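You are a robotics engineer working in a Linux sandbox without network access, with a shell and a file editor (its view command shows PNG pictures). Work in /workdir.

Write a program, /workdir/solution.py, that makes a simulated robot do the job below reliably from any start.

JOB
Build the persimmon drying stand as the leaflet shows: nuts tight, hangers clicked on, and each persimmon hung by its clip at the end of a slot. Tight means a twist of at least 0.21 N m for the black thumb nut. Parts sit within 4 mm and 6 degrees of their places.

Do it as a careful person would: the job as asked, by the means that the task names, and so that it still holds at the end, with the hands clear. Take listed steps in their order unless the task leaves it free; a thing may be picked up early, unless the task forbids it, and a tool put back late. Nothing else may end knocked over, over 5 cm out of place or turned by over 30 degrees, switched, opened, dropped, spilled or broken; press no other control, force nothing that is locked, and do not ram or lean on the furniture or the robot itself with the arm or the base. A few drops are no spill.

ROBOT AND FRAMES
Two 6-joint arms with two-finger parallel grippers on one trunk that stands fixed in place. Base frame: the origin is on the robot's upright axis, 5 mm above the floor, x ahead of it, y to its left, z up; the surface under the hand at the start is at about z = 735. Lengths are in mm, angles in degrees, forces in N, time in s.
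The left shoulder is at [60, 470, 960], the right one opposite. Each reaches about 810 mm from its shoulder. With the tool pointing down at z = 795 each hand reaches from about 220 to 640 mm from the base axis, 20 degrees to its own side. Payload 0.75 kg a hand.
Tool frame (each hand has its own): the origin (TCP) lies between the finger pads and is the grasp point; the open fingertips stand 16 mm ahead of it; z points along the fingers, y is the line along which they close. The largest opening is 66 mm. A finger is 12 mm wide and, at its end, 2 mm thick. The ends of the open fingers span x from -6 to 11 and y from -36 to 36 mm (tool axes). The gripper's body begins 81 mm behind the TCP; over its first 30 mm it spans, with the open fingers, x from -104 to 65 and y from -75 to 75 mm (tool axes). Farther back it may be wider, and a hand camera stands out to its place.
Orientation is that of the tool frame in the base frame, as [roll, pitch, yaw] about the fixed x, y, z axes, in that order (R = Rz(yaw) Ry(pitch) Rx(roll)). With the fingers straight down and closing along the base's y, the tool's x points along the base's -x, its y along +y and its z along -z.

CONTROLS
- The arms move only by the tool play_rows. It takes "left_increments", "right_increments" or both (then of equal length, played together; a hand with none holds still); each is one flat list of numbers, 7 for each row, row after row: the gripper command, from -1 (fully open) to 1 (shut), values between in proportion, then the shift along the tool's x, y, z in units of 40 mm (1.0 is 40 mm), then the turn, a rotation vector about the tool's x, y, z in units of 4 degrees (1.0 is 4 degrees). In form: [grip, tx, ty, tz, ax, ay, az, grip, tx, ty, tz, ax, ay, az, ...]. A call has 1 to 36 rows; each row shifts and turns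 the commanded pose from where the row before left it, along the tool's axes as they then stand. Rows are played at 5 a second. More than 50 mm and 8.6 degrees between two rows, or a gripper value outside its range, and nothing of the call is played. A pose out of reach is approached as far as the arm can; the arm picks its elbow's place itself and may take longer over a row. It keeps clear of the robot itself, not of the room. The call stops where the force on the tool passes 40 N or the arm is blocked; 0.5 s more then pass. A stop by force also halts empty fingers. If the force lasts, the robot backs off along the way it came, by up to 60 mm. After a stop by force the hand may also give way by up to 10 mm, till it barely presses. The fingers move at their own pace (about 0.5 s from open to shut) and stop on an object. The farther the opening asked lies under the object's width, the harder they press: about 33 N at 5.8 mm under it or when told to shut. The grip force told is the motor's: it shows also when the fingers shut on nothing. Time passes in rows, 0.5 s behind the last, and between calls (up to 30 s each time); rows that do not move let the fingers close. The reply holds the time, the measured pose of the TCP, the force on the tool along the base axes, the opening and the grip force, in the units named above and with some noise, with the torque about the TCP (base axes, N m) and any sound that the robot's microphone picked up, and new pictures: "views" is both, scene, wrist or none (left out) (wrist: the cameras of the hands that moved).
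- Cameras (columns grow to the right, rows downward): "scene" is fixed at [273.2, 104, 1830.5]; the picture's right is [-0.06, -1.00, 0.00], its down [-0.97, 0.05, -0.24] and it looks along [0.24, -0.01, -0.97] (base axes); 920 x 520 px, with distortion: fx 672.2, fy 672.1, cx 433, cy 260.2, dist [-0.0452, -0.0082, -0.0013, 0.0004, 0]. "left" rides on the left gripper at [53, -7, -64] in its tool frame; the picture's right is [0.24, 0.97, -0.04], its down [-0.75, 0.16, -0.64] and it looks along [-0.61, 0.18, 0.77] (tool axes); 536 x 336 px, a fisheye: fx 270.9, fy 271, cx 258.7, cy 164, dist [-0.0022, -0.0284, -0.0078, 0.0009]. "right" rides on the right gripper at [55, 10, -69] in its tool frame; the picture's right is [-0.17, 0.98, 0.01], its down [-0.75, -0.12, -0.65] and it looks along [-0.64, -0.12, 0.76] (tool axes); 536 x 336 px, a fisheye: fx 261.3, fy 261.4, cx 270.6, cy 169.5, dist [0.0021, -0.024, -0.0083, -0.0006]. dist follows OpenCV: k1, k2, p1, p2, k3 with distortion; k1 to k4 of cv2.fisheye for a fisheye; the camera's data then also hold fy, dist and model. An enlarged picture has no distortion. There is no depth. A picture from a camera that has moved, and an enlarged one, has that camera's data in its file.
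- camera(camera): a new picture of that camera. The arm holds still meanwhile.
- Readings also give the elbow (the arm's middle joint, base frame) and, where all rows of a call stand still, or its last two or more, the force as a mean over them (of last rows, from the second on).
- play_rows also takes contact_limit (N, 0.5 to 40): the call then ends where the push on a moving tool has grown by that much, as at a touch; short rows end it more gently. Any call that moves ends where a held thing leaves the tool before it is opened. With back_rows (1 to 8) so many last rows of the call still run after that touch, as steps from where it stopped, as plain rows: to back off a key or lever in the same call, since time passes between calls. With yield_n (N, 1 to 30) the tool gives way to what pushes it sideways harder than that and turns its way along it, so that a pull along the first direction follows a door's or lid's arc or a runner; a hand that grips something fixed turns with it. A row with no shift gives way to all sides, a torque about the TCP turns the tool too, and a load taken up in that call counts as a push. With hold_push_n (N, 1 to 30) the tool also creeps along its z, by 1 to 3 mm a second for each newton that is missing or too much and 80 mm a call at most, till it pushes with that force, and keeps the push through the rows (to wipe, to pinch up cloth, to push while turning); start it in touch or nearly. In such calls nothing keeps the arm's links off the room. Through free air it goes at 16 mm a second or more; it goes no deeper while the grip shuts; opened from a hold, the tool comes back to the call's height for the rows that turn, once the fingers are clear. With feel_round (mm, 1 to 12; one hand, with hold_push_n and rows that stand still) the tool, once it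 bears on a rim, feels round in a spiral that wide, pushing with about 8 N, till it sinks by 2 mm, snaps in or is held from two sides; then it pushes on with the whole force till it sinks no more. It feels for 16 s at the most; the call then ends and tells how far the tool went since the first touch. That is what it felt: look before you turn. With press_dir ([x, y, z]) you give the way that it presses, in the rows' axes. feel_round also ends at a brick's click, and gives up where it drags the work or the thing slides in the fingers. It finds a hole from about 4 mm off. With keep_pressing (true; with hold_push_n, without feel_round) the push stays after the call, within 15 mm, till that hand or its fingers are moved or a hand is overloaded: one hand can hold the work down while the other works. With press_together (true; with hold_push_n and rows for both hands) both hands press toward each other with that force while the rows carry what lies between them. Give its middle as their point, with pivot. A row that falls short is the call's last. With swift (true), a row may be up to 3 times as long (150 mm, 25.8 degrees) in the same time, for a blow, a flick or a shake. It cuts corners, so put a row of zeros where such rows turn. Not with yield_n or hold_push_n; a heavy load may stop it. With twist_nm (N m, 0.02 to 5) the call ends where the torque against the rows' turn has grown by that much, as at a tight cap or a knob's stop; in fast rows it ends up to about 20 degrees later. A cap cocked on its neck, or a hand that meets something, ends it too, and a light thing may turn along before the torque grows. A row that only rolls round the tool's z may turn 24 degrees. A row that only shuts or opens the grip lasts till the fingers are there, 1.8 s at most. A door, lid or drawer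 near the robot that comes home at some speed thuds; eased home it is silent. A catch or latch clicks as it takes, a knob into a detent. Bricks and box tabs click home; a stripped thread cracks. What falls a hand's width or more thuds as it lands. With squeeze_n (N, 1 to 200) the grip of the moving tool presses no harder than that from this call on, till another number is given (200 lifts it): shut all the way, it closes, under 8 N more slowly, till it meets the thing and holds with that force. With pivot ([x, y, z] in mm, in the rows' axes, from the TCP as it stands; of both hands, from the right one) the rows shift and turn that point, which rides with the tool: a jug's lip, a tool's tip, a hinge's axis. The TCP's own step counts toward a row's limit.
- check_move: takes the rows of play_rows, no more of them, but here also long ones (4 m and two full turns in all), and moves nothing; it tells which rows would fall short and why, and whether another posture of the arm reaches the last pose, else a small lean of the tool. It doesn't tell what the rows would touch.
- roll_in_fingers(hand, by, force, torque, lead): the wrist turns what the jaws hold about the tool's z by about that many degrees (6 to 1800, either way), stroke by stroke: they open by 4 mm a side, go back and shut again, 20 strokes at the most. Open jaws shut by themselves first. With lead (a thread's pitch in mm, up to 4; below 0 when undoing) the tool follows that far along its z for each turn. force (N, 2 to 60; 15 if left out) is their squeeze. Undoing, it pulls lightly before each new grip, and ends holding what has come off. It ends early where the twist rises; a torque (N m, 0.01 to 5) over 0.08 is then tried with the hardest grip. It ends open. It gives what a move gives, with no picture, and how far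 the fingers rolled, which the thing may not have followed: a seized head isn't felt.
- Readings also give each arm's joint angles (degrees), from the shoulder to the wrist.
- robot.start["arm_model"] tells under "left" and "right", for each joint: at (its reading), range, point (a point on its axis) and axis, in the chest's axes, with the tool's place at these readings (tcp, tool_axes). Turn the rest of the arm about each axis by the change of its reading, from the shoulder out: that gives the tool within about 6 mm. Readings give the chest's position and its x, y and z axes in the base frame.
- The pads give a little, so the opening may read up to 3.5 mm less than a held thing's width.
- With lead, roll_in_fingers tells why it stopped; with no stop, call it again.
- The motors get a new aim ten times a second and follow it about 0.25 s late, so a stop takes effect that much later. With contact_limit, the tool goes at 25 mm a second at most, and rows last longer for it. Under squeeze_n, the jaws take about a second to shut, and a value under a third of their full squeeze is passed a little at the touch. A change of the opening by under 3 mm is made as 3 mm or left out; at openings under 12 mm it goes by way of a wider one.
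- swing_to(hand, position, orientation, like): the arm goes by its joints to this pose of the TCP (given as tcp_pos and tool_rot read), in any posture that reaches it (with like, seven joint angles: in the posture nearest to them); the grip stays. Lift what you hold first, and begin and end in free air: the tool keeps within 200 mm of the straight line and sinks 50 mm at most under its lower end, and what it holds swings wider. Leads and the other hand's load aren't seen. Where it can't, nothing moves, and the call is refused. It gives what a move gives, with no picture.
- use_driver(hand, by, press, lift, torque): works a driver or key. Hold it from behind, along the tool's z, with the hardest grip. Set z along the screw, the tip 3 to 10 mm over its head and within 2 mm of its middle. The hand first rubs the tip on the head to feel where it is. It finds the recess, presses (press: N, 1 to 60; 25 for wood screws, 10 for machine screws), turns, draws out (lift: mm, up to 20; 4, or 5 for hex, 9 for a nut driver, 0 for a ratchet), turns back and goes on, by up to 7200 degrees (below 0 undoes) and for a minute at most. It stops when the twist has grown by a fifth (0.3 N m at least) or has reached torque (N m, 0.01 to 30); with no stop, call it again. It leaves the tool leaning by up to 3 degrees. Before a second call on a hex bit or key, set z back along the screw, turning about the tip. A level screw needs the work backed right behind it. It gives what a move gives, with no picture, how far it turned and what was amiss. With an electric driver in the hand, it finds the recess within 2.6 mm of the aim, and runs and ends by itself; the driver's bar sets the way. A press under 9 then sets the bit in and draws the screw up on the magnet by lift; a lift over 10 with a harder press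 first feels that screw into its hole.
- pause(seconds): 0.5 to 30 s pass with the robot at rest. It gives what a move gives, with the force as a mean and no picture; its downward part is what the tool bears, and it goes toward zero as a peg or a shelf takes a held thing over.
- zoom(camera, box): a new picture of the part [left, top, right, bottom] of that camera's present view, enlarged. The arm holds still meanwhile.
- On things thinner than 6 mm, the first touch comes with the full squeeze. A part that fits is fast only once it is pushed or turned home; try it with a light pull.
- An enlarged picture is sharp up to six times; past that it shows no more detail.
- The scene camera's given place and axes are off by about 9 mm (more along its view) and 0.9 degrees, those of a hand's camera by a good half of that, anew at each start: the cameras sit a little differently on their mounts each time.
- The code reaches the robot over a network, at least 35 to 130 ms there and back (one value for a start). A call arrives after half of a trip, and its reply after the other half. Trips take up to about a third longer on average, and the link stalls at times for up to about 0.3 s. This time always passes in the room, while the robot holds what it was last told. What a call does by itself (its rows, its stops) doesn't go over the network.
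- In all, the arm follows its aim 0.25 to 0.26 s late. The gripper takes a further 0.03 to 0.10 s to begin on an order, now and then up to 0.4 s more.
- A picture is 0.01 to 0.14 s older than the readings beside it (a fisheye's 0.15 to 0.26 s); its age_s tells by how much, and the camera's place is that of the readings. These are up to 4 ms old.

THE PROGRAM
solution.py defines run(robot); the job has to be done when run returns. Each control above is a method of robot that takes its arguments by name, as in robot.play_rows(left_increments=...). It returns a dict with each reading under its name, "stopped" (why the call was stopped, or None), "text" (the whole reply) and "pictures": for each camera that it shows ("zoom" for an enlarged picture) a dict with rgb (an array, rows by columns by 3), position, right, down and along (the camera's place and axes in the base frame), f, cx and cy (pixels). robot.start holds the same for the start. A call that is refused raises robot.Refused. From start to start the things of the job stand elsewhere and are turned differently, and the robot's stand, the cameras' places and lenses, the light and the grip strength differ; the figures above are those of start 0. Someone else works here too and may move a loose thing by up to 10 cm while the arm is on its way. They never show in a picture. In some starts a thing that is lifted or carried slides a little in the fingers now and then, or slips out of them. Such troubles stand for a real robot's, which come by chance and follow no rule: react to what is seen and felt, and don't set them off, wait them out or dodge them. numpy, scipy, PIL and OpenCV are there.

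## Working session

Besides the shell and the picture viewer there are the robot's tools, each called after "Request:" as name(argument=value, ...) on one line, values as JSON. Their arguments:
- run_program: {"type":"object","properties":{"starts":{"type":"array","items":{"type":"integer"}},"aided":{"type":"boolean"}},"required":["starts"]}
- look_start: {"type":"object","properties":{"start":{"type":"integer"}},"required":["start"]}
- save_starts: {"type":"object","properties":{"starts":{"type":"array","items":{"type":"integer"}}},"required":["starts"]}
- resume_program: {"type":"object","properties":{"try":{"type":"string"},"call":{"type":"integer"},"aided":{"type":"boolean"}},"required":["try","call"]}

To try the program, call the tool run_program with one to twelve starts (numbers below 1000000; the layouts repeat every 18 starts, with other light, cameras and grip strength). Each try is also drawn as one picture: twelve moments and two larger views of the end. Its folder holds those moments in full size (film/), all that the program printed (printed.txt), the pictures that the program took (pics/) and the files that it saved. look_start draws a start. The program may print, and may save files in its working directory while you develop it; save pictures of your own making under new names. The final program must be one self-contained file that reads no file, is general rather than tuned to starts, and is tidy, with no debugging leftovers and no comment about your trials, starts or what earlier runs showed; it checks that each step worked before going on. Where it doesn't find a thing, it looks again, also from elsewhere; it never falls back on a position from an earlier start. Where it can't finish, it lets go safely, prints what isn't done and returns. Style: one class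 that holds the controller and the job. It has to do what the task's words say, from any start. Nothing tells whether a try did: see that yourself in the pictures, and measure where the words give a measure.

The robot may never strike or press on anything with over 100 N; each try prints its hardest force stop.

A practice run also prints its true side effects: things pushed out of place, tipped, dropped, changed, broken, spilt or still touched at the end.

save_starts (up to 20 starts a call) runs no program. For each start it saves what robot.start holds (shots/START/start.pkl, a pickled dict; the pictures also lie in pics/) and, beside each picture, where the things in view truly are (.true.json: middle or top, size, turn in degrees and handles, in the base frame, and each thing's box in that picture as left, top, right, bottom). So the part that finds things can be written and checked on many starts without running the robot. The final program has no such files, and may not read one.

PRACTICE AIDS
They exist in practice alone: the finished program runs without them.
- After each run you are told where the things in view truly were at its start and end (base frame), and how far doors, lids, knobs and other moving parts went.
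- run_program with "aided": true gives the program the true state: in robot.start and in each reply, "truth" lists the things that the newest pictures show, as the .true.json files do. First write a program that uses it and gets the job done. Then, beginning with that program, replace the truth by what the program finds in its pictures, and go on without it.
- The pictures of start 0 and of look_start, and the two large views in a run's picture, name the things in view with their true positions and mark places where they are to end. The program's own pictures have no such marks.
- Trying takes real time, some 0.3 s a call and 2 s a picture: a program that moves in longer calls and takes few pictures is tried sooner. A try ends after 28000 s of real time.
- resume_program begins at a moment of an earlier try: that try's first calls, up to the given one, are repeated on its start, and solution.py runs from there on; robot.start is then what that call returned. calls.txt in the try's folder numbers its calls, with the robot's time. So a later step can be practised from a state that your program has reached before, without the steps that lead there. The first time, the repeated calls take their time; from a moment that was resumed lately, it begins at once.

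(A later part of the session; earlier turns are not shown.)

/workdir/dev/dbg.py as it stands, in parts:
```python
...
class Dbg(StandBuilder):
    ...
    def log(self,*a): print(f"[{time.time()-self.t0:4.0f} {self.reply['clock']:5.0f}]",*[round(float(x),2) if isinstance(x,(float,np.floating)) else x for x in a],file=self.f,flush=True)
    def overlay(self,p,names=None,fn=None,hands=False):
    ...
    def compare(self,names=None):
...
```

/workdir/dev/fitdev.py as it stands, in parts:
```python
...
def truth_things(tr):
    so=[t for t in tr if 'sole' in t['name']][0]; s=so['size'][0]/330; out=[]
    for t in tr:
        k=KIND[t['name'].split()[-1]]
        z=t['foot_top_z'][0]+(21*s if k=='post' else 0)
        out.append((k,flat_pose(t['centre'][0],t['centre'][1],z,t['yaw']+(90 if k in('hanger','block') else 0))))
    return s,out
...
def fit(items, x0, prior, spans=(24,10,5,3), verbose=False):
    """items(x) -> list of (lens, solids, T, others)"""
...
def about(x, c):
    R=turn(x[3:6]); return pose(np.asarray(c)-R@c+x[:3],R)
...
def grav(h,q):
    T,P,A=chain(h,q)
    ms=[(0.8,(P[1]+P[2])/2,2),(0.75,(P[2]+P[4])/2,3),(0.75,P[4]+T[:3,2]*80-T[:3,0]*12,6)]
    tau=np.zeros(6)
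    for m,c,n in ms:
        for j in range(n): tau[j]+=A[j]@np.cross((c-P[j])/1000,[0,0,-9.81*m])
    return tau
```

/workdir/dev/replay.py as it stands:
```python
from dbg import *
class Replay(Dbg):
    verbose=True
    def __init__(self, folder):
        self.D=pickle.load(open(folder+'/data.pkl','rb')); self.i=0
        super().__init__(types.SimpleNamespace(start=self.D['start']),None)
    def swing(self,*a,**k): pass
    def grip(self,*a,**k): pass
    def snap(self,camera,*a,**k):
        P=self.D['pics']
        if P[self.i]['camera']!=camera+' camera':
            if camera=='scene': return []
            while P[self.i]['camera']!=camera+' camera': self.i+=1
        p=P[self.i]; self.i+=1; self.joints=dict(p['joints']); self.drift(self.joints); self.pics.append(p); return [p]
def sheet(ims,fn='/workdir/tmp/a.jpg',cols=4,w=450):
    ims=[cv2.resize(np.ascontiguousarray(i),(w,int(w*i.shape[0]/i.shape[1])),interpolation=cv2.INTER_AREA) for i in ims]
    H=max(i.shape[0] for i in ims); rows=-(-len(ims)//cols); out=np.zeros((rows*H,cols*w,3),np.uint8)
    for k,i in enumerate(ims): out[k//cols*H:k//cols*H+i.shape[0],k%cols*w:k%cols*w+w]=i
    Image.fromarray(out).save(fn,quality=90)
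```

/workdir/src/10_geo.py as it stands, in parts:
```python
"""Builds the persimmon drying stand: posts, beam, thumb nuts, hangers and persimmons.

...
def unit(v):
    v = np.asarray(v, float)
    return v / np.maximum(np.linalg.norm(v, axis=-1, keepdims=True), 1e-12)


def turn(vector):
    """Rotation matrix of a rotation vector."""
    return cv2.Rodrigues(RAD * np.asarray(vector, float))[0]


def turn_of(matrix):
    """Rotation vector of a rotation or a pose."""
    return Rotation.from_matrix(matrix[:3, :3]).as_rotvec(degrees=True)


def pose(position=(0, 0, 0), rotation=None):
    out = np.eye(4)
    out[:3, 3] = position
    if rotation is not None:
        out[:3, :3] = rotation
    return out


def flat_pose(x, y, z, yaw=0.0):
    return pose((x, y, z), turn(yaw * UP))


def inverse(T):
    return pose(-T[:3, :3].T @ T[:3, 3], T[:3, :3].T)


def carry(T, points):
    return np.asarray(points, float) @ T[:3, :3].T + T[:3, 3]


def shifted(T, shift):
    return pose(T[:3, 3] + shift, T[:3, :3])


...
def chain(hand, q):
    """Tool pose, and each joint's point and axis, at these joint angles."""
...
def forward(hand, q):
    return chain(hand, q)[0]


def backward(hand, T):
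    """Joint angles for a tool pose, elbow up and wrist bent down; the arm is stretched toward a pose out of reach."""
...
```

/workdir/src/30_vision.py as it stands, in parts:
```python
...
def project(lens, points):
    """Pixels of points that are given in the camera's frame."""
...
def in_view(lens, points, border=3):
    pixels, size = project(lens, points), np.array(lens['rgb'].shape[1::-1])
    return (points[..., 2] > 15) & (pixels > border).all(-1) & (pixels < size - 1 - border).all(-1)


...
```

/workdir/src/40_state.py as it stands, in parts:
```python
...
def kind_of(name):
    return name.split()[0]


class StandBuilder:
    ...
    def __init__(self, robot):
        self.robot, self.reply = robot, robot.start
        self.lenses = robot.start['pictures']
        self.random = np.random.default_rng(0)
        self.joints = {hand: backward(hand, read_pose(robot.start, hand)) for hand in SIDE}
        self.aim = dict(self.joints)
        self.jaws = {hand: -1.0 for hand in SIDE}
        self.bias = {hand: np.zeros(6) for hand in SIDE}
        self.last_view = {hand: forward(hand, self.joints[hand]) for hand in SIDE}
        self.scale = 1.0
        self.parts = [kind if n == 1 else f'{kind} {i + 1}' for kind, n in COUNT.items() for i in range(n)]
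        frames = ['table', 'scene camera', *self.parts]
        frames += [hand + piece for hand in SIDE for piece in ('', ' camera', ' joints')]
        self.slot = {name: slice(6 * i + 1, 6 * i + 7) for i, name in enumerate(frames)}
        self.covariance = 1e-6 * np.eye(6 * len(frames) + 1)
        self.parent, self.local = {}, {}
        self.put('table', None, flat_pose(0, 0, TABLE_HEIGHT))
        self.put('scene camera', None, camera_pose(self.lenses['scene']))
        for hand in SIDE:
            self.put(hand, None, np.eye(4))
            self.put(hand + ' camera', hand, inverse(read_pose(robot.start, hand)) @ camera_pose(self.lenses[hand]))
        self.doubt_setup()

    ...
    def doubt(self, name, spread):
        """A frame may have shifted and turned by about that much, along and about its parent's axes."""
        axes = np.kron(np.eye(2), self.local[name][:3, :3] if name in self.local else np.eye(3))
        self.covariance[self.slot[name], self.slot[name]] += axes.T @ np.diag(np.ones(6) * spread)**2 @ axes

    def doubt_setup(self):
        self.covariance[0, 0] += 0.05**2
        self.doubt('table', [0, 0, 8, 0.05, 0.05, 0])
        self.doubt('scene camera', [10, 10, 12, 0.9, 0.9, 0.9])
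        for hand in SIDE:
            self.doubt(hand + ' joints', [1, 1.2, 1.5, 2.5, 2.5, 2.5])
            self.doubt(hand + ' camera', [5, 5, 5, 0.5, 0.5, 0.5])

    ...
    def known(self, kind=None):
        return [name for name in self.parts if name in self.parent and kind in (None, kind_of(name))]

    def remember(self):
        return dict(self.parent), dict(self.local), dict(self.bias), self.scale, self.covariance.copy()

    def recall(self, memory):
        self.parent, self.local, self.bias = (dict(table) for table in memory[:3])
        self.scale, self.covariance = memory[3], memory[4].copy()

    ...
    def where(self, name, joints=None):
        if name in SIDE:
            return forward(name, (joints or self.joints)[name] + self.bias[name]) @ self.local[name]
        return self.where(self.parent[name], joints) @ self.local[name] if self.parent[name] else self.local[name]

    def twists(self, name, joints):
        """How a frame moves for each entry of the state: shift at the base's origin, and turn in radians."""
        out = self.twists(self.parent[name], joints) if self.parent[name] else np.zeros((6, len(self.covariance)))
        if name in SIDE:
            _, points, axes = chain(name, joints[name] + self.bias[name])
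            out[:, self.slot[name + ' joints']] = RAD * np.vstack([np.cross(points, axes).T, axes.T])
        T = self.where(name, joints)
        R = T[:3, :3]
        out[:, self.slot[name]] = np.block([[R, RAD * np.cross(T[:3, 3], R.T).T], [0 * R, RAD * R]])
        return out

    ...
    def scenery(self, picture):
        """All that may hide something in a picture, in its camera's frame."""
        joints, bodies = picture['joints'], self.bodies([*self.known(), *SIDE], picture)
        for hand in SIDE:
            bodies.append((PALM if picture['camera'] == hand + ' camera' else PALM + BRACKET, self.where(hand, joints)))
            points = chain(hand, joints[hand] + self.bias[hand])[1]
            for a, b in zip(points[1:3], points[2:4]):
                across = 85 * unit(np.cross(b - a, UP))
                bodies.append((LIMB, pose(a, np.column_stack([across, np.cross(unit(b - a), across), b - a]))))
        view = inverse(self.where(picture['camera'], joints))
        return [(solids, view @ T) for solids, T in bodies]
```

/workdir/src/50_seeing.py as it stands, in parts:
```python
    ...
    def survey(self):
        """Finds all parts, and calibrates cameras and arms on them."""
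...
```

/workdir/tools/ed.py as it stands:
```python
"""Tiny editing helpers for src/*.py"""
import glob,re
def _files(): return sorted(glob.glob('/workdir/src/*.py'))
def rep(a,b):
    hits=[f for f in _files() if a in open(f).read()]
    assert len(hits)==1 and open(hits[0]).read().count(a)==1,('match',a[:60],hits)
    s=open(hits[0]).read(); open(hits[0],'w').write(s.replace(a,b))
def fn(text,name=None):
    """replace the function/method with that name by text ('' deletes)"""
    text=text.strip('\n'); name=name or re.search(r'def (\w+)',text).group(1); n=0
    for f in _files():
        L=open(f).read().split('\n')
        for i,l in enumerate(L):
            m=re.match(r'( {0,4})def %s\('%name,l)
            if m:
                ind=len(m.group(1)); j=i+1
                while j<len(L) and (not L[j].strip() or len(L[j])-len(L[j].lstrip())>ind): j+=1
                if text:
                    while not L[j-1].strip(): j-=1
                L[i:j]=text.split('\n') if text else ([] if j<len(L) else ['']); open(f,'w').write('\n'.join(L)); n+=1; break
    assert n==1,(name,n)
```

```bash
cd /workdir && tail -n 30 runs/$(tools/last)_*/log.txt | sed 's/persimmon /f/g; s/@all//g'
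```

```text
==> runs/011_start0/log.txt <==
sole:0.92 sole:0.92 sole:0.00 sole:0.92 sole:0.00 sole:0.92 [  10     8] search sole True 1.93
beam:0.85 beam:0.85 beam:0.85 beam:0.00 beam:0.85 beam:0.85 [  12     8] search beam True 2.05
f1:0.83 f1:0.80 f1:0.84 f1:0.76 f1:0.69 f1:0.00 f1:0.00 f1:0.00 f1:0.00 f1:0.00 f1:0.00 f1:0.00 f1:0.00 f1:0.00 f1:0.00 f1:0.83 f2:0.84 f3:0.81 f4:0.81 f5:0.70 [  16     8] search f1 False 3.76
post 1:0.00 post 1:0.00 post 1:0.00 post 1:0.60 post 1:0.00 post 1:0.00 post 1:0.00 post 1:0.61 [  23     8] search post 1 False 6.72
block:0.86 block:0.00 block:0.00 block:0.86 block:0.00 block:0.86 [  28     8] search block True 5.41
hanger 1:0.63 hanger 1:0.69 hanger 1:0.69 hanger 1:0.74 hanger 1:0.00 hanger 1:0.63 hanger 1:0.70 hanger 1:0.00 hanger 1:0.00 hanger 1:0.74 hanger 2:0.70 hanger 3:0.63 [  33     8] search hanger 1 True 5.14
nut 1:0.79 nut 1:0.76 nut 1:0.00 nut 1:0.00 nut 1:0.00 nut 1:0.00 nut 1:0.00 nut 1:0.79 nut 2:0.74 [  37     8] search nut 1 True 3.66
left@7l:0.70 14@8l:0.74 left@9l:0.66 14@10l:0.85 14@11l:0.82 14@12l:0.76 14@13l:0.88 14@14l:0.84 14@15l:0.76 14@16l:0.78 right@17r:0.70 14@18r:0.77 right@19r:0.70 14@20r:0.77 14@21r:0.75 14@22r:0.79 14@23r:0.75 14@24r:0.66 14@25r:0.71 14@26r:0.74 16:0.75 sole:0.89 beam:0.85 f1:0.78 f2:0.80 f3:0.76 f4:0.73 f5:0.76 post 1:0.69 block:0.82 hanger 1:0.65 hanger 2:0.68 hanger 3:0.61 nut 1:0.77 nut 2:0.75 f6:0.79 f6:0.00 f6:0.00 f6:0.00 f6:0.00 f6:0.79 [ 107    97] search f6 True 7.06
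post 2:0.00 post 2:0.81 post 2:0.00 post 2:0.00 post 2:0.00 post 2:0.82 [ 115    97] search post 2 True 8.35
[ 115    97] scale 1.05 table 735.35 {'left': array([ 0.26, -0.32, -0.02, -1.48, -1.87, -0.49]), 'right': array([-0.61, -0.16, -0.64,  1.37,  0.13, -4.19])}
[ 115    97] RESULT missing [] mean [ 5.89 -1.76  3.24 -0.46  0.51] dev [1.47 1.59 2.84 4.61 0.16]

==> runs/011_start15/log.txt <==
sole:0.87 sole:0.87 sole:0.87 sole:0.87 sole:0.87 sole:0.87 [  12     8] search sole True 4.08
beam:0.87 beam:0.88 beam:0.88 beam:0.88 beam:0.88 beam:0.88 [  17     8] search beam True 4.31
f1:0.68 f1:0.73 f1:0.67 f1:0.69 f1:0.72 f1:0.65 f1:0.73 f1:0.67 f1:0.65 f1:0.69 f1:0.68 f1:0.00 f1:0.00 f1:0.00 f1:0.00 f1:0.74 f2:0.73 f3:0.70 f4:0.69 f5:0.68 f6:0.67 [  21     8] search f1 True 4.62
post 1:0.65 post 1:0.52 post 1:0.00 post 1:0.00 post 1:0.64 post 1:0.00 post 1:0.00 post 1:0.65 post 2:0.51 [  29     8] search post 1 True 7.44
block:0.91 block:0.00 block:0.00 block:0.65 block:0.00 block:0.91 [  33     8] search block True 4.37
hanger 1:0.80 hanger 1:0.72 hanger 1:0.72 hanger 1:0.00 hanger 1:0.00 hanger 1:0.72 hanger 1:0.72 hanger 1:0.72 hanger 1:0.00 hanger 1:0.80 hanger 2:0.72 hanger 3:0.72 [  36     8] search hanger 1 True 2.57
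nut 1:0.74 nut 1:0.74 nut 1:0.00 nut 1:0.00 nut 1:0.00 nut 1:0.00 nut 1:0.00 nut 1:0.74 nut 2:0.75 [  37     8] search nut 1 True 1.63
left@7l:0.67 16@8l:0.80 left@9l:0.69 16@10l:0.82 16@11l:0.84 16@12l:0.75 16@13l:0.82 16@14l:0.86 16@15l:0.75 16@16l:0.81 right@17r:0.67 16@18r:0.77 right@19r:0.84 16@20r:0.76 16@21r:0.75 16@22r:0.85 16@23r:0.86 16@24r:0.77 16@25r:0.77 16@26r:0.74 18:0.77 sole:0.88 beam:0.86 f1:0.80 f2:0.78 f3:0.79 f4:0.76 f5:0.77 f6:0.78 post 1:0.84 post 2:0.55 block:0.90 hanger 1:0.74 hanger 2:0.72 hanger 3:0.69 nut 1:0.74 nut 2:0.75 [ 108    96] scale 0.92 table 732.94 {'left': array([ 0.62, -0.06,  0.27, -0.63, -0.98,  1.29]), 'right': array([-0.89, -0.41,  0.28,  3.78, -2.34, -3.76])}
[ 108    96] RESULT missing [] mean [ 5.11  3.63 -0.96  2.33  0.23] dev [ 2.87  4.16  1.68 33.37  0.49]

==> runs/011_start16/log.txt <==
sole:0.93 sole:0.00 sole:0.93 sole:0.00 sole:0.93 sole:0.93 [  12     8] search sole True 3.58
beam:0.00 beam:0.00 beam:0.00 beam:0.00 beam:0.89 beam:0.89 [  15     8] search beam True 3.54
f1:0.81 f1:0.80 f1:0.84 f1:0.75 f1:0.75 f1:0.79 f1:0.00 f1:0.00 f1:0.00 f1:0.00 f1:0.00 f1:0.00 f1:0.00 f1:0.00 f1:0.00 f1:0.84 f2:0.82 f3:0.80 f4:0.80 f5:0.76 f6:0.77 [  20     8] search f1 True 4.72
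post 1:0.63 post 1:0.00 post 1:0.52 post 1:0.00 post 1:0.00 post 1:0.00 post 1:0.00 post 1:0.63 post 2:0.52 [  27     8] search post 1 True 6.44
block:0.85 block:0.00 block:0.00 block:0.85 block:0.00 block:0.85 [  32     8] search block True 5.04
hanger 1:0.73 hanger 1:0.74 hanger 1:0.75 hanger 1:0.74 hanger 1:0.00 hanger 1:0.51 hanger 1:0.00 hanger 1:0.00 hanger 1:0.00 hanger 1:0.75 hanger 2:0.74 hanger 3:0.73 [  35     8] search hanger 1 True 2.93
nut 1:0.83 nut 1:0.86 nut 1:0.00 nut 1:0.00 nut 1:0.00 nut 1:0.00 nut 1:0.00 nut 1:0.87 nut 2:0.86 [  36     8] search nut 1 True 1.49
left@7l:0.78 16@8l:0.75 left@9l:0.72 16@10l:0.82 16@11l:0.77 16@12l:0.76 16@13l:0.81 16@14l:0.75 16@15l:0.72 16@16l:0.79 right@17r:0.60 16@18r:0.74 right@19r:0.79 16@20r:0.77 16@21r:0.76 16@22r:0.81 16@23r:0.78 16@24r:0.79 16@25r:0.70 16@26r:0.71 18:0.77 sole:0.89 beam:0.84 f1:0.79 f2:0.78 f3:0.72 f4:0.77 f5:0.72 f6:0.79 post 1:0.76 post 2:0.84 block:0.85 hanger 1:0.68 hanger 2:0.67 hanger 3:0.68 nut 1:0.77 nut 2:0.74 [ 107    96] scale 1.04 table 743.89 {'left': array([ 1.08, -0.06,  0.57, -1.78, -1.03,  1.34]), 'right': array([ 0.88,  0.43,  0.14, -0.91, -3.34,  5.52])}
[ 107    96] RESULT missing [] mean [ 5.19  3.67 -3.29  0.38  0.21] dev [5.04 2.34 1.07 0.69 0.18]

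==> runs/011_start2/log.txt <==
sole:0.84 sole:0.84 sole:0.84 sole:0.84 sole:0.84 sole:0.84 [  10     8] search sole True 1.82
beam:0.00 beam:0.00 beam:0.00 beam:0.00 beam:0.69 beam:0.69 [  12     8] search beam True 1.88
f1:0.71 f1:0.69 f1:0.70 f1:0.69 f1:0.64 f1:0.61 f1:0.69 f1:0.61 f1:0.71 f1:0.00 f1:0.68 f1:0.69 f1:0.00 f1:0.62 f1:0.00 f1:0.77 f2:0.70 f3:0.70 f4:0.68 f5:0.65 f6:0.69 [  15     8] search f1 True 3.16
post 1:0.00 post 1:0.56 post 1:0.55 post 1:0.00 post 1:0.00 post 1:0.55 post 1:0.00 post 1:0.56 post 2:0.54 [  23     8] search post 1 True 8.09
block:0.93 block:0.00 block:0.00 block:0.00 block:0.00 block:0.93 [  29     8] search block True 5.49
hanger 1:0.71 hanger 1:0.00 hanger 1:0.69 hanger 1:0.69 hanger 1:0.00 hanger 1:0.71 hanger 1:0.00 hanger 1:0.00 hanger 1:0.00 hanger 1:0.71 hanger 2:0.70 hanger 3:0.69 [  35     8] search hanger 1 True 6.2
nut 1:0.76 nut 1:0.77 nut 1:0.00 nut 1:0.00 nut 1:0.00 nut 1:0.74 nut 1:0.00 nut 1:0.77 nut 2:0.76 [  38     8] search nut 1 True 3.33
left@7l:0.72 16@8l:0.76 left@9l:0.79 16@10l:0.75 16@11l:0.82 16@12l:0.75 16@13l:0.81 16@14l:0.84 16@15l:0.73 16@16l:0.71 right@17r:0.75 16@18r:0.74 right@19r:0.75 16@20r:0.69 16@21r:0.73 16@22r:0.80 16@23r:0.75 16@24r:0.77 16@25r:0.78 16@26r:0.72 18:0.75 sole:0.87 beam:0.66 f1:0.80 f2:0.73 f3:0.74 f4:0.76 f5:0.73 f6:0.77 post 1:0.73 post 2:0.78 block:0.91 hanger 1:0.68 hanger 2:0.64 hanger 3:0.64 nut 1:0.78 nut 2:0.79 [ 108    98] scale 0.98 table 732.14 {'left': array([ 0.57, -0.13,  0.03, -1.07,  1.19,  4.15]), 'right': array([-0.66, -0.16, -0.13,  2.75,  0.66,  2.75])}
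[ 108    98] RESULT missing [] mean [-2.08  2.1   0.53  0.18  0.23] dev [1.8  2.39 1.07 0.77 0.48]
```

```bash
cd /workdir/dev && cat > t14.py <<'E'
from replay import *
out={}
for st in sys.argv[1:]:
    B=Replay('/workdir/runs/011_start'+st); B.recall(B.D['memory']); B.quiet=1; P=B.D['pics']
    tr=B.truth; th=truth_things(tr)
    names=[]; E=dict(B.compare())
    B.put('table',None,flat_pose(0,0,np.mean([t['centre'][2]-t['size'][2]/2 for t in tr if 'stand post' not in t['name']])))
    for n in B.known():
        k=kind_of(n); c=[t for t in th if t[0]==k]
        if not c or k=='post': B.doubt(n,5); continue
        t=min(c,key=lambda t:np.linalg.norm(t[1][:2]-B.where(n)[:2,3]))
        B.put(n,'table',flat_pose(*t[1][:2],0,t[2]),.35*ON_TABLE); names.append(n)
    B.scale=np.mean([tr[0]['size'][0]/330,tr[1]['size'][0]/310]); B.covariance[0]=B.covariance[:,0]=0; B.covariance[0,0]=1e-6
    R=[]
    for rnd in range(2):
        for p in P:
            h=p['camera'].split()[0]
            if h=='scene' or p['id'] in(7,9,17,19): continue
            for s in(' camera',' joints'): B.covariance[B.slot[h+s]]=B.covariance[:,B.slot[h+s]]=0
            B.put(h,None,np.eye(4),[6,6,6,1,1,1]); q=B.fit(names,[p],within=15)
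            if rnd: R.append((h,p['joints'][h],B.where(h,p['joints']),B.covariance[B.slot[h],B.slot[h]].copy(),q))
    pickle.dump(R,open(f'/workdir/tmp/free{st}.pkl','wb'))
E
python3 t14.py 0 2 & python3 t14.py 15 16; wait
cat > t15.py <<'E'
from fitdev import *
from scipy.optimize import least_squares
for st in (0,2,15,16):
  R=pickle.load(open(f'/workdir/tmp/free{st}.pkl','rb'))
  for h in SHOULDER:
    D=[r for r in R if r[0]==h and r[4]]
    def res(x,mode,raw=False):
        o=[]
        for _,q,T,C,_ in D:
            g=grav(h,q); qq=q+x[:6]
            if 'g' in mode: qq=qq+g*[0,x[12],x[13],x[14],x[14],0]
            F=forward(h,qq)@pose(x[6:9],turn(x[9:12]))
            if 'b' in mode: F=shifted(F,x[15:18])
            E=inverse(T)@F; e=np.r_[E[:3,3],turn_of(E)]
            o.append(e if raw else np.linalg.solve(np.linalg.cholesky(C+np.diag([.1,.1,.1,.02,.02,.02])**2),e))
        return np.array(o) if raw else np.r_[np.concatenate(o),x[6:9]/.7,x[9:12]/.3,x[12:15]/2,x[15:18]/20]
    for mode in ('','g','b'):
        s=least_squares(res,np.zeros(18),args=(mode,))
        print(st,h[0],mode or '-','chi',round(2*s.cost),s.x[:6],s.x[6:9],s.x[12:15] if mode=='g' else s.x[15:] if mode else res(s.x,mode,1).std(0))
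E
python3 t15.py
```

```text
0 l - chi 484 [-0.02 -1.08  1.04 -1.26 -1.82 -0.97] [ 1.15 -0.27  1.22] [0.9  1.62 1.72 0.31 0.21 0.11]
0 l g chi 278 [ 0.07 -1.8   3.55 -1.37 -2.16 -0.82] [ 1.06 -0.33  0.92] [ 0.1  -0.65  0.4 ]
0 l b chi 48 [ 0.37 -0.15 -0.29 -1.53 -1.74 -0.44] [-0.2  -0.2  -0.72] [-7.46  2.24 -2.57]
0 r - chi 315 [-0.26 -0.84  0.28  1.45  0.01 -3.94] [0.41 0.02 2.15] [1.46 1.42 1.27 0.26 0.3  0.14]
0 r g chi 223 [-0.28 -0.59  4.18  1.46 -0.05 -3.98] [1.   0.17 0.76] [ 0.01 -1.21  0.67]
0 r b chi 162 [-0.43 -0.24 -0.46  1.67 -0.06 -4.24] [-0.58  0.32  1.23] [-4.05 -2.62 -0.87]
2 l - chi 139 [ 0.54  0.26 -0.47 -1.04  1.21  4.39] [ 0.14  0.79 -0.67] [1.01 0.91 1.15 0.19 0.22 0.06]
2 l g chi 122 [ 0.52  0.32 -1.24 -1.02  1.28  4.36] [-0.01  0.88 -0.14] [-0.02  0.22  0.03]
2 l b chi 41 [ 0.25 -0.17 -0.03 -1.17  1.16  4.18] [-0.27  0.04  0.07] [ 3.34  2.42 -0.29]
2 r - chi 94 [-0.93 -0.18 -0.2   2.72  0.83  2.71] [ 0.61 -0.52 -0.8 ] [1.47 1.16 0.82 0.24 0.26 0.09]
2 r g chi 78 [-0.93 -0.04  1.66  2.71  0.81  2.71] [ 0.89 -0.44 -1.49] [-0.   -0.58  0.34]
2 r b chi 47 [-0.84  0.02 -0.23  2.88  0.58  2.69] [ 0.17  0.1  -0.22] [-0.18 -2.87  1.58]
15 l - chi 100 [ 0.06 -0.38  0.46 -0.52 -0.78  1.13] [ 0.52  0.34 -0.68] [0.58 0.52 0.96 0.1  0.1  0.06]
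15 l g chi 56 [ 0.11 -0.64  0.97 -0.58 -0.9   1.21] [ 0.64  0.09 -0.95] [ 0.04 -0.12 -0.03]
15 l b chi 34 [ 0.22  0.14  0.06 -0.61 -0.93  1.32] [ 0.3   0.27 -0.82] [-2.84  0.7   1.57]
15 r - chi 594 [-0.78 -1.74  1.5   3.58 -2.1  -3.19] [ 1.01 -0.27  1.5 ] [1.25 2.01 2.13 0.28 0.26 0.16]
15 r g chi 263 [-0.88 -1.72  5.38  3.71 -2.31 -3.35] [ 1.88  0.45 -0.93] [ 0.05 -1.16  0.16]
15 r b chi 80 [-1.18 -0.43  0.36  3.96 -2.47 -3.79] [0.01 0.18 1.06] [-7.89 -3.45  2.38]
16 l - chi 145 [ 0.52 -0.49  0.65 -1.64 -0.83  1.29] [ 0.19  0.72 -1.14] [1.08 1.1  1.   0.25 0.26 0.06]
16 l g chi 110 [ 0.56 -0.94  1.49 -1.69 -1.02  1.37] [-0.05  0.62 -0.61] [ 0.05 -0.18  0.31]
16 l b chi 59 [ 0.46 -0.19  0.52 -1.88 -1.11  1.38] [-0.53  0.   -0.72] [-0.82  3.25  1.52]
16 r - chi 935 [ 1.03 -1.02  1.2  -1.14 -2.85  6.23] [1.4  0.82 0.82] [1.11 1.67 2.59 0.29 0.23 0.07]
16 r g chi 518 [ 0.9  -1.4   2.71 -0.98 -3.21  6.07] [ 1.69  1.   -1.84] [ 0.1  -0.38 -0.7 ]
16 r b chi 61 [ 0.29  0.42 -0.1  -1.01 -3.17  5.5 ] [ 0.57 -0.2  -0.97] [-10.44   0.99   2.04]
```

```bash
cd /workdir/dev && cat > t15.py <<'E'
from fitdev import *
from scipy.optimize import least_squares
for st in (0,2,15,16):
  R=pickle.load(open(f'/workdir/tmp/free{st}.pkl','rb'))
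  for h in SHOULDER:
    D=[r for r in R if r[0]==h and r[4]]
    def res(x,mode,raw=False):
        o=[]
        for _,q,T,C,_ in D:
            g=grav(h,q); qq=q+x[:6]
            if 'g' in mode: qq=qq+g*[0,x[12],x[13],x[14],x[14],0]
            F,P,A=chain(h,qq)
            if 'l' in mode: F=shifted(F,x[20]*unit(P[2]-P[1])+x[21]*unit(P[3]-P[2])+x[22]*F[:3,2])
            F=F@pose(x[6:9],turn(x[9:12]))
            F=about(np.r_[x[15:18],x[18:20]*('t' in mode),0],SHOULDER[h])@F
            E=inverse(T)@F; e=np.r_[E[:3,3],turn_of(E)]
            o.append(e if raw else np.linalg.solve(np.linalg.cholesky(C+np.diag([.1,.1,.1,.02,.02,.02])**2),e))
        return np.array(o) if raw else np.r_[np.concatenate(o),x[6:9]/.7,x[9:12]/.3,x[12:15]/2,x[15:18]/20,x[18:20]/2,x[20:]/10]
    o=[]
    for mode,sl in (('',slice(15,18)),('g',slice(12,15)),('t',slice(18,20)),('l',slice(20,23))):
        s=least_squares(res,np.zeros(23),args=(mode,)); o+=[mode,round(2*s.cost),s.x[sl]]
        if not mode: rs=res(s.x,mode,1).std(0)
    print(st,h[0],*o,rs)
E
python3 t15.py
```

```text
0 l  48 [-7.46  2.24 -2.57] g 46 [ 0.01  0.26 -0.16] t 45 [-0.17 -0.07] l 37 [-1.39  0.93 -1.56] [0.45 0.53 0.42 0.12 0.12 0.06]
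0 r  162 [-4.05 -2.62 -0.87] g 118 [-0.07 -0.58  0.29] t 28 [-0.08  0.96] l 133 [1.09 2.31 2.26] [1.33 1.47 1.1  0.32 0.32 0.09]
2 l  41 [ 3.34  2.42 -0.29] g 39 [-0.   -0.07 -0.06] t 30 [-0.18  0.08] l 38 [-0.79  0.68 -0.24] [0.38 0.59 0.59 0.12 0.13 0.04]
2 r  47 [-0.18 -2.87  1.58] g 39 [-0.03 -0.38  0.32] t 34 [-0.03  0.33] l 37 [1.37 0.99 0.24] [0.85 1.   0.77 0.24 0.18 0.05]
15 l  34 [-2.84  0.7   1.57] g 31 [ 0.01  0.11 -0.02] t 28 [-0.16 -0.28] l 30 [-0.04 -0.84 -1.09] [0.5  0.19 0.47 0.06 0.09 0.06]
15 r  80 [-7.89 -3.45  2.38] g 40 [-0.05 -0.47  0.11] t 25 [0.01 0.53] l 54 [1.53 1.58 2.22] [0.76 1.12 0.58 0.19 0.16 0.06]
16 l  59 [-0.82  3.25  1.52] g 53 [0.02 0.08 0.14] t 44 [-0.41 -0.33] l 42 [-1.81 -0.15 -1.51] [0.46 0.41 0.61 0.11 0.14 0.05]
16 r  61 [-10.44   0.99   2.04] g 45 [-0.02  0.54 -0.2 ] t 46 [-0.26 -0.02] l 44 [ 0.77  1.48 -0.67] [0.51 0.7  0.55 0.14 0.12 0.03]
```

```bash
cd /workdir && cat > /tmp/e.py <<'E'
import sys; sys.path.insert(0,'/workdir/tools')
from ed import *
rep("for piece in ('', ' camera', ' joints')]","for piece in ('', ' shoulder', ' camera', ' joints')]")
rep("""            self.put(hand, None, np.eye(4))
            self.put(hand + ' camera'""","""            self.put(hand + ' shoulder', None, pose(SHOULDER[hand]))
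            self.put(hand, hand + ' shoulder', np.eye(4))
            self.put(hand + ' camera'""")
rep("self.put(hand, None, np.eye(4))","self.put(hand, hand + ' shoulder', np.eye(4))")
rep("""            self.doubt(hand + ' joints', [1, 1.2, 1.5, 2.5, 2.5, 2.5])
""","""            self.doubt(hand + ' shoulder', [5, 4, 3, 0.5, 0.5, 0])
            self.doubt(hand + ' joints', [0.9, 0.6, 0.8, 2.5, 2.5, 3])
""")
rep("""        if name in SIDE:
            return forward(name, (joints or self.joints)[name] + self.bias[name]) @ self.local[name]
""","""        if name in SIDE:
            return self.mounting(name) @ forward(name, (joints or self.joints)[name] + self.bias[name]) @ self.local[name]
""")
rep("""    def twists(self""","""    def mounting(self, hand):
        return self.local[hand + ' shoulder'] @ pose(-SHOULDER[hand])

    def angles(self, hand, T):
        \"\"\"The joint readings at which a hand truly has this pose.\"\"\"
        return backward(hand, inverse(self.mounting(hand)) @ T @ inverse(self.local[hand])) - self.bias[hand]

    def twists(self""")
rep("points = chain(hand, joints[hand] + self.bias[hand])[1]","points = carry(self.mounting(hand), chain(hand, joints[hand] + self.bias[hand])[1])")
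E
python3 /tmp/e.py; cd dev; cat > t16.py <<'E'
from replay import *
for st in sys.argv[1:]:
    B=Replay('/workdir/runs/011_start'+st); B.quiet=1; B.survey()
    E=np.array([e for n,e in B.compare() if e is not None]); B.log('RESULT missing',[n for n in B.parts if n not in B.parent],'mean',E.mean(0),'dev',np.abs(E-E.mean(0)).max(0))
    pickle.dump(B.remember(),open(f'/workdir/tmp/mem{st}.pkl','wb'))
E
python3 t16.py 0 2 & python3 -m cProfile -o /tmp/prof t16.py 15 16; wait; python3 -c "
import pstats; pstats.Stats('/tmp/prof').sort_stats('cumtime').print_stats('core.py',14)" | tail -17
cat > t17.py <<'E'
from replay import *
B=Replay('/workdir/runs/011_start16'); B.recall(pickle.load(open('/workdir/tmp/mem16.pkl','rb'))); P=B.D['pics']; ims=[]
z=B.where('table')[2,3]
for i in (0,8,12,13,15,16,23,26):
    p=P[i]; im=np.ascontiguousarray(B.overlay(p)[::-1,::-1] if i else B.overlay(p)); V=inverse(B.where(p['camera'],p['joints']))
    for x,hh,c in ((150,0,(255,0,0)),(150,100,(255,255,0)),(190,0,(0,0,255)),(190,100,(0,255,255))):
        Q=carry(V,[(x,y,z+hh) for y in range(-600,600,10)]); Q=Q[in_view(p,Q)]
        for u in project(p,Q): cv2.circle(im,tuple(u.astype(int)),2,c,-1)
    ims.append(im[::-1,::-1] if i else im)
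sheet(ims,w=400)
E
python3 t17.py
```

```text
[  33     0] RESULT missing [] mean [ 3.33 -4.65 -0.55 -0.89  0.15] dev [6.18 3.47 1.62 5.24 0.15]
[  34     0] RESULT missing [] mean [ 0.31 11.76 -0.85  1.89  0.17] dev [ 3.06  2.66  1.08 33.46  0.49]
[  26     0] RESULT missing [] mean [ 4.16  5.63 -1.56  0.47  0.16] dev [5.69 3.25 0.77 1.04 0.35]
[  32     0] RESULT missing [] mean [13.75  0.62 -3.19  0.51  0.18] dev [6.15 2.47 1.01 0.74 0.21]
   ncalls  tottime  percall  cumtime  percall filename:lineno(function)
        2    0.002    0.001   66.318   33.159 core.py:728(survey)
      212    0.893    0.004   49.684    0.234 core.py:609(fit)
    11581    1.002    0.000   42.790    0.004 core.py:585(measure)
        4    0.000    0.000   37.357    9.339 core.py:744(search_missing)
       14    0.012    0.001   37.356    2.668 core.py:693(search)
    18257    5.487    0.000   30.480    0.002 core.py:340(outline)
        2    0.000    0.000   18.642    9.321 core.py:750(sort_out)
    18257    8.609    0.000   17.593    0.001 core.py:245(cast)
       14    0.760    0.054   16.412    1.172 core.py:649(candidates)
     5860    0.410    0.000    7.345    0.001 core.py:551(scenery)
     5721    0.821    0.000    7.198    0.001 core.py:374(edges_near)
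    14114    1.260    0.000    6.220    0.000 core.py:322(fitness)
      780    3.373    0.004    5.091    0.007 core.py:391(match_edges)
    43592    1.536    0.000    3.761    0.000 core.py:104(chain)
```

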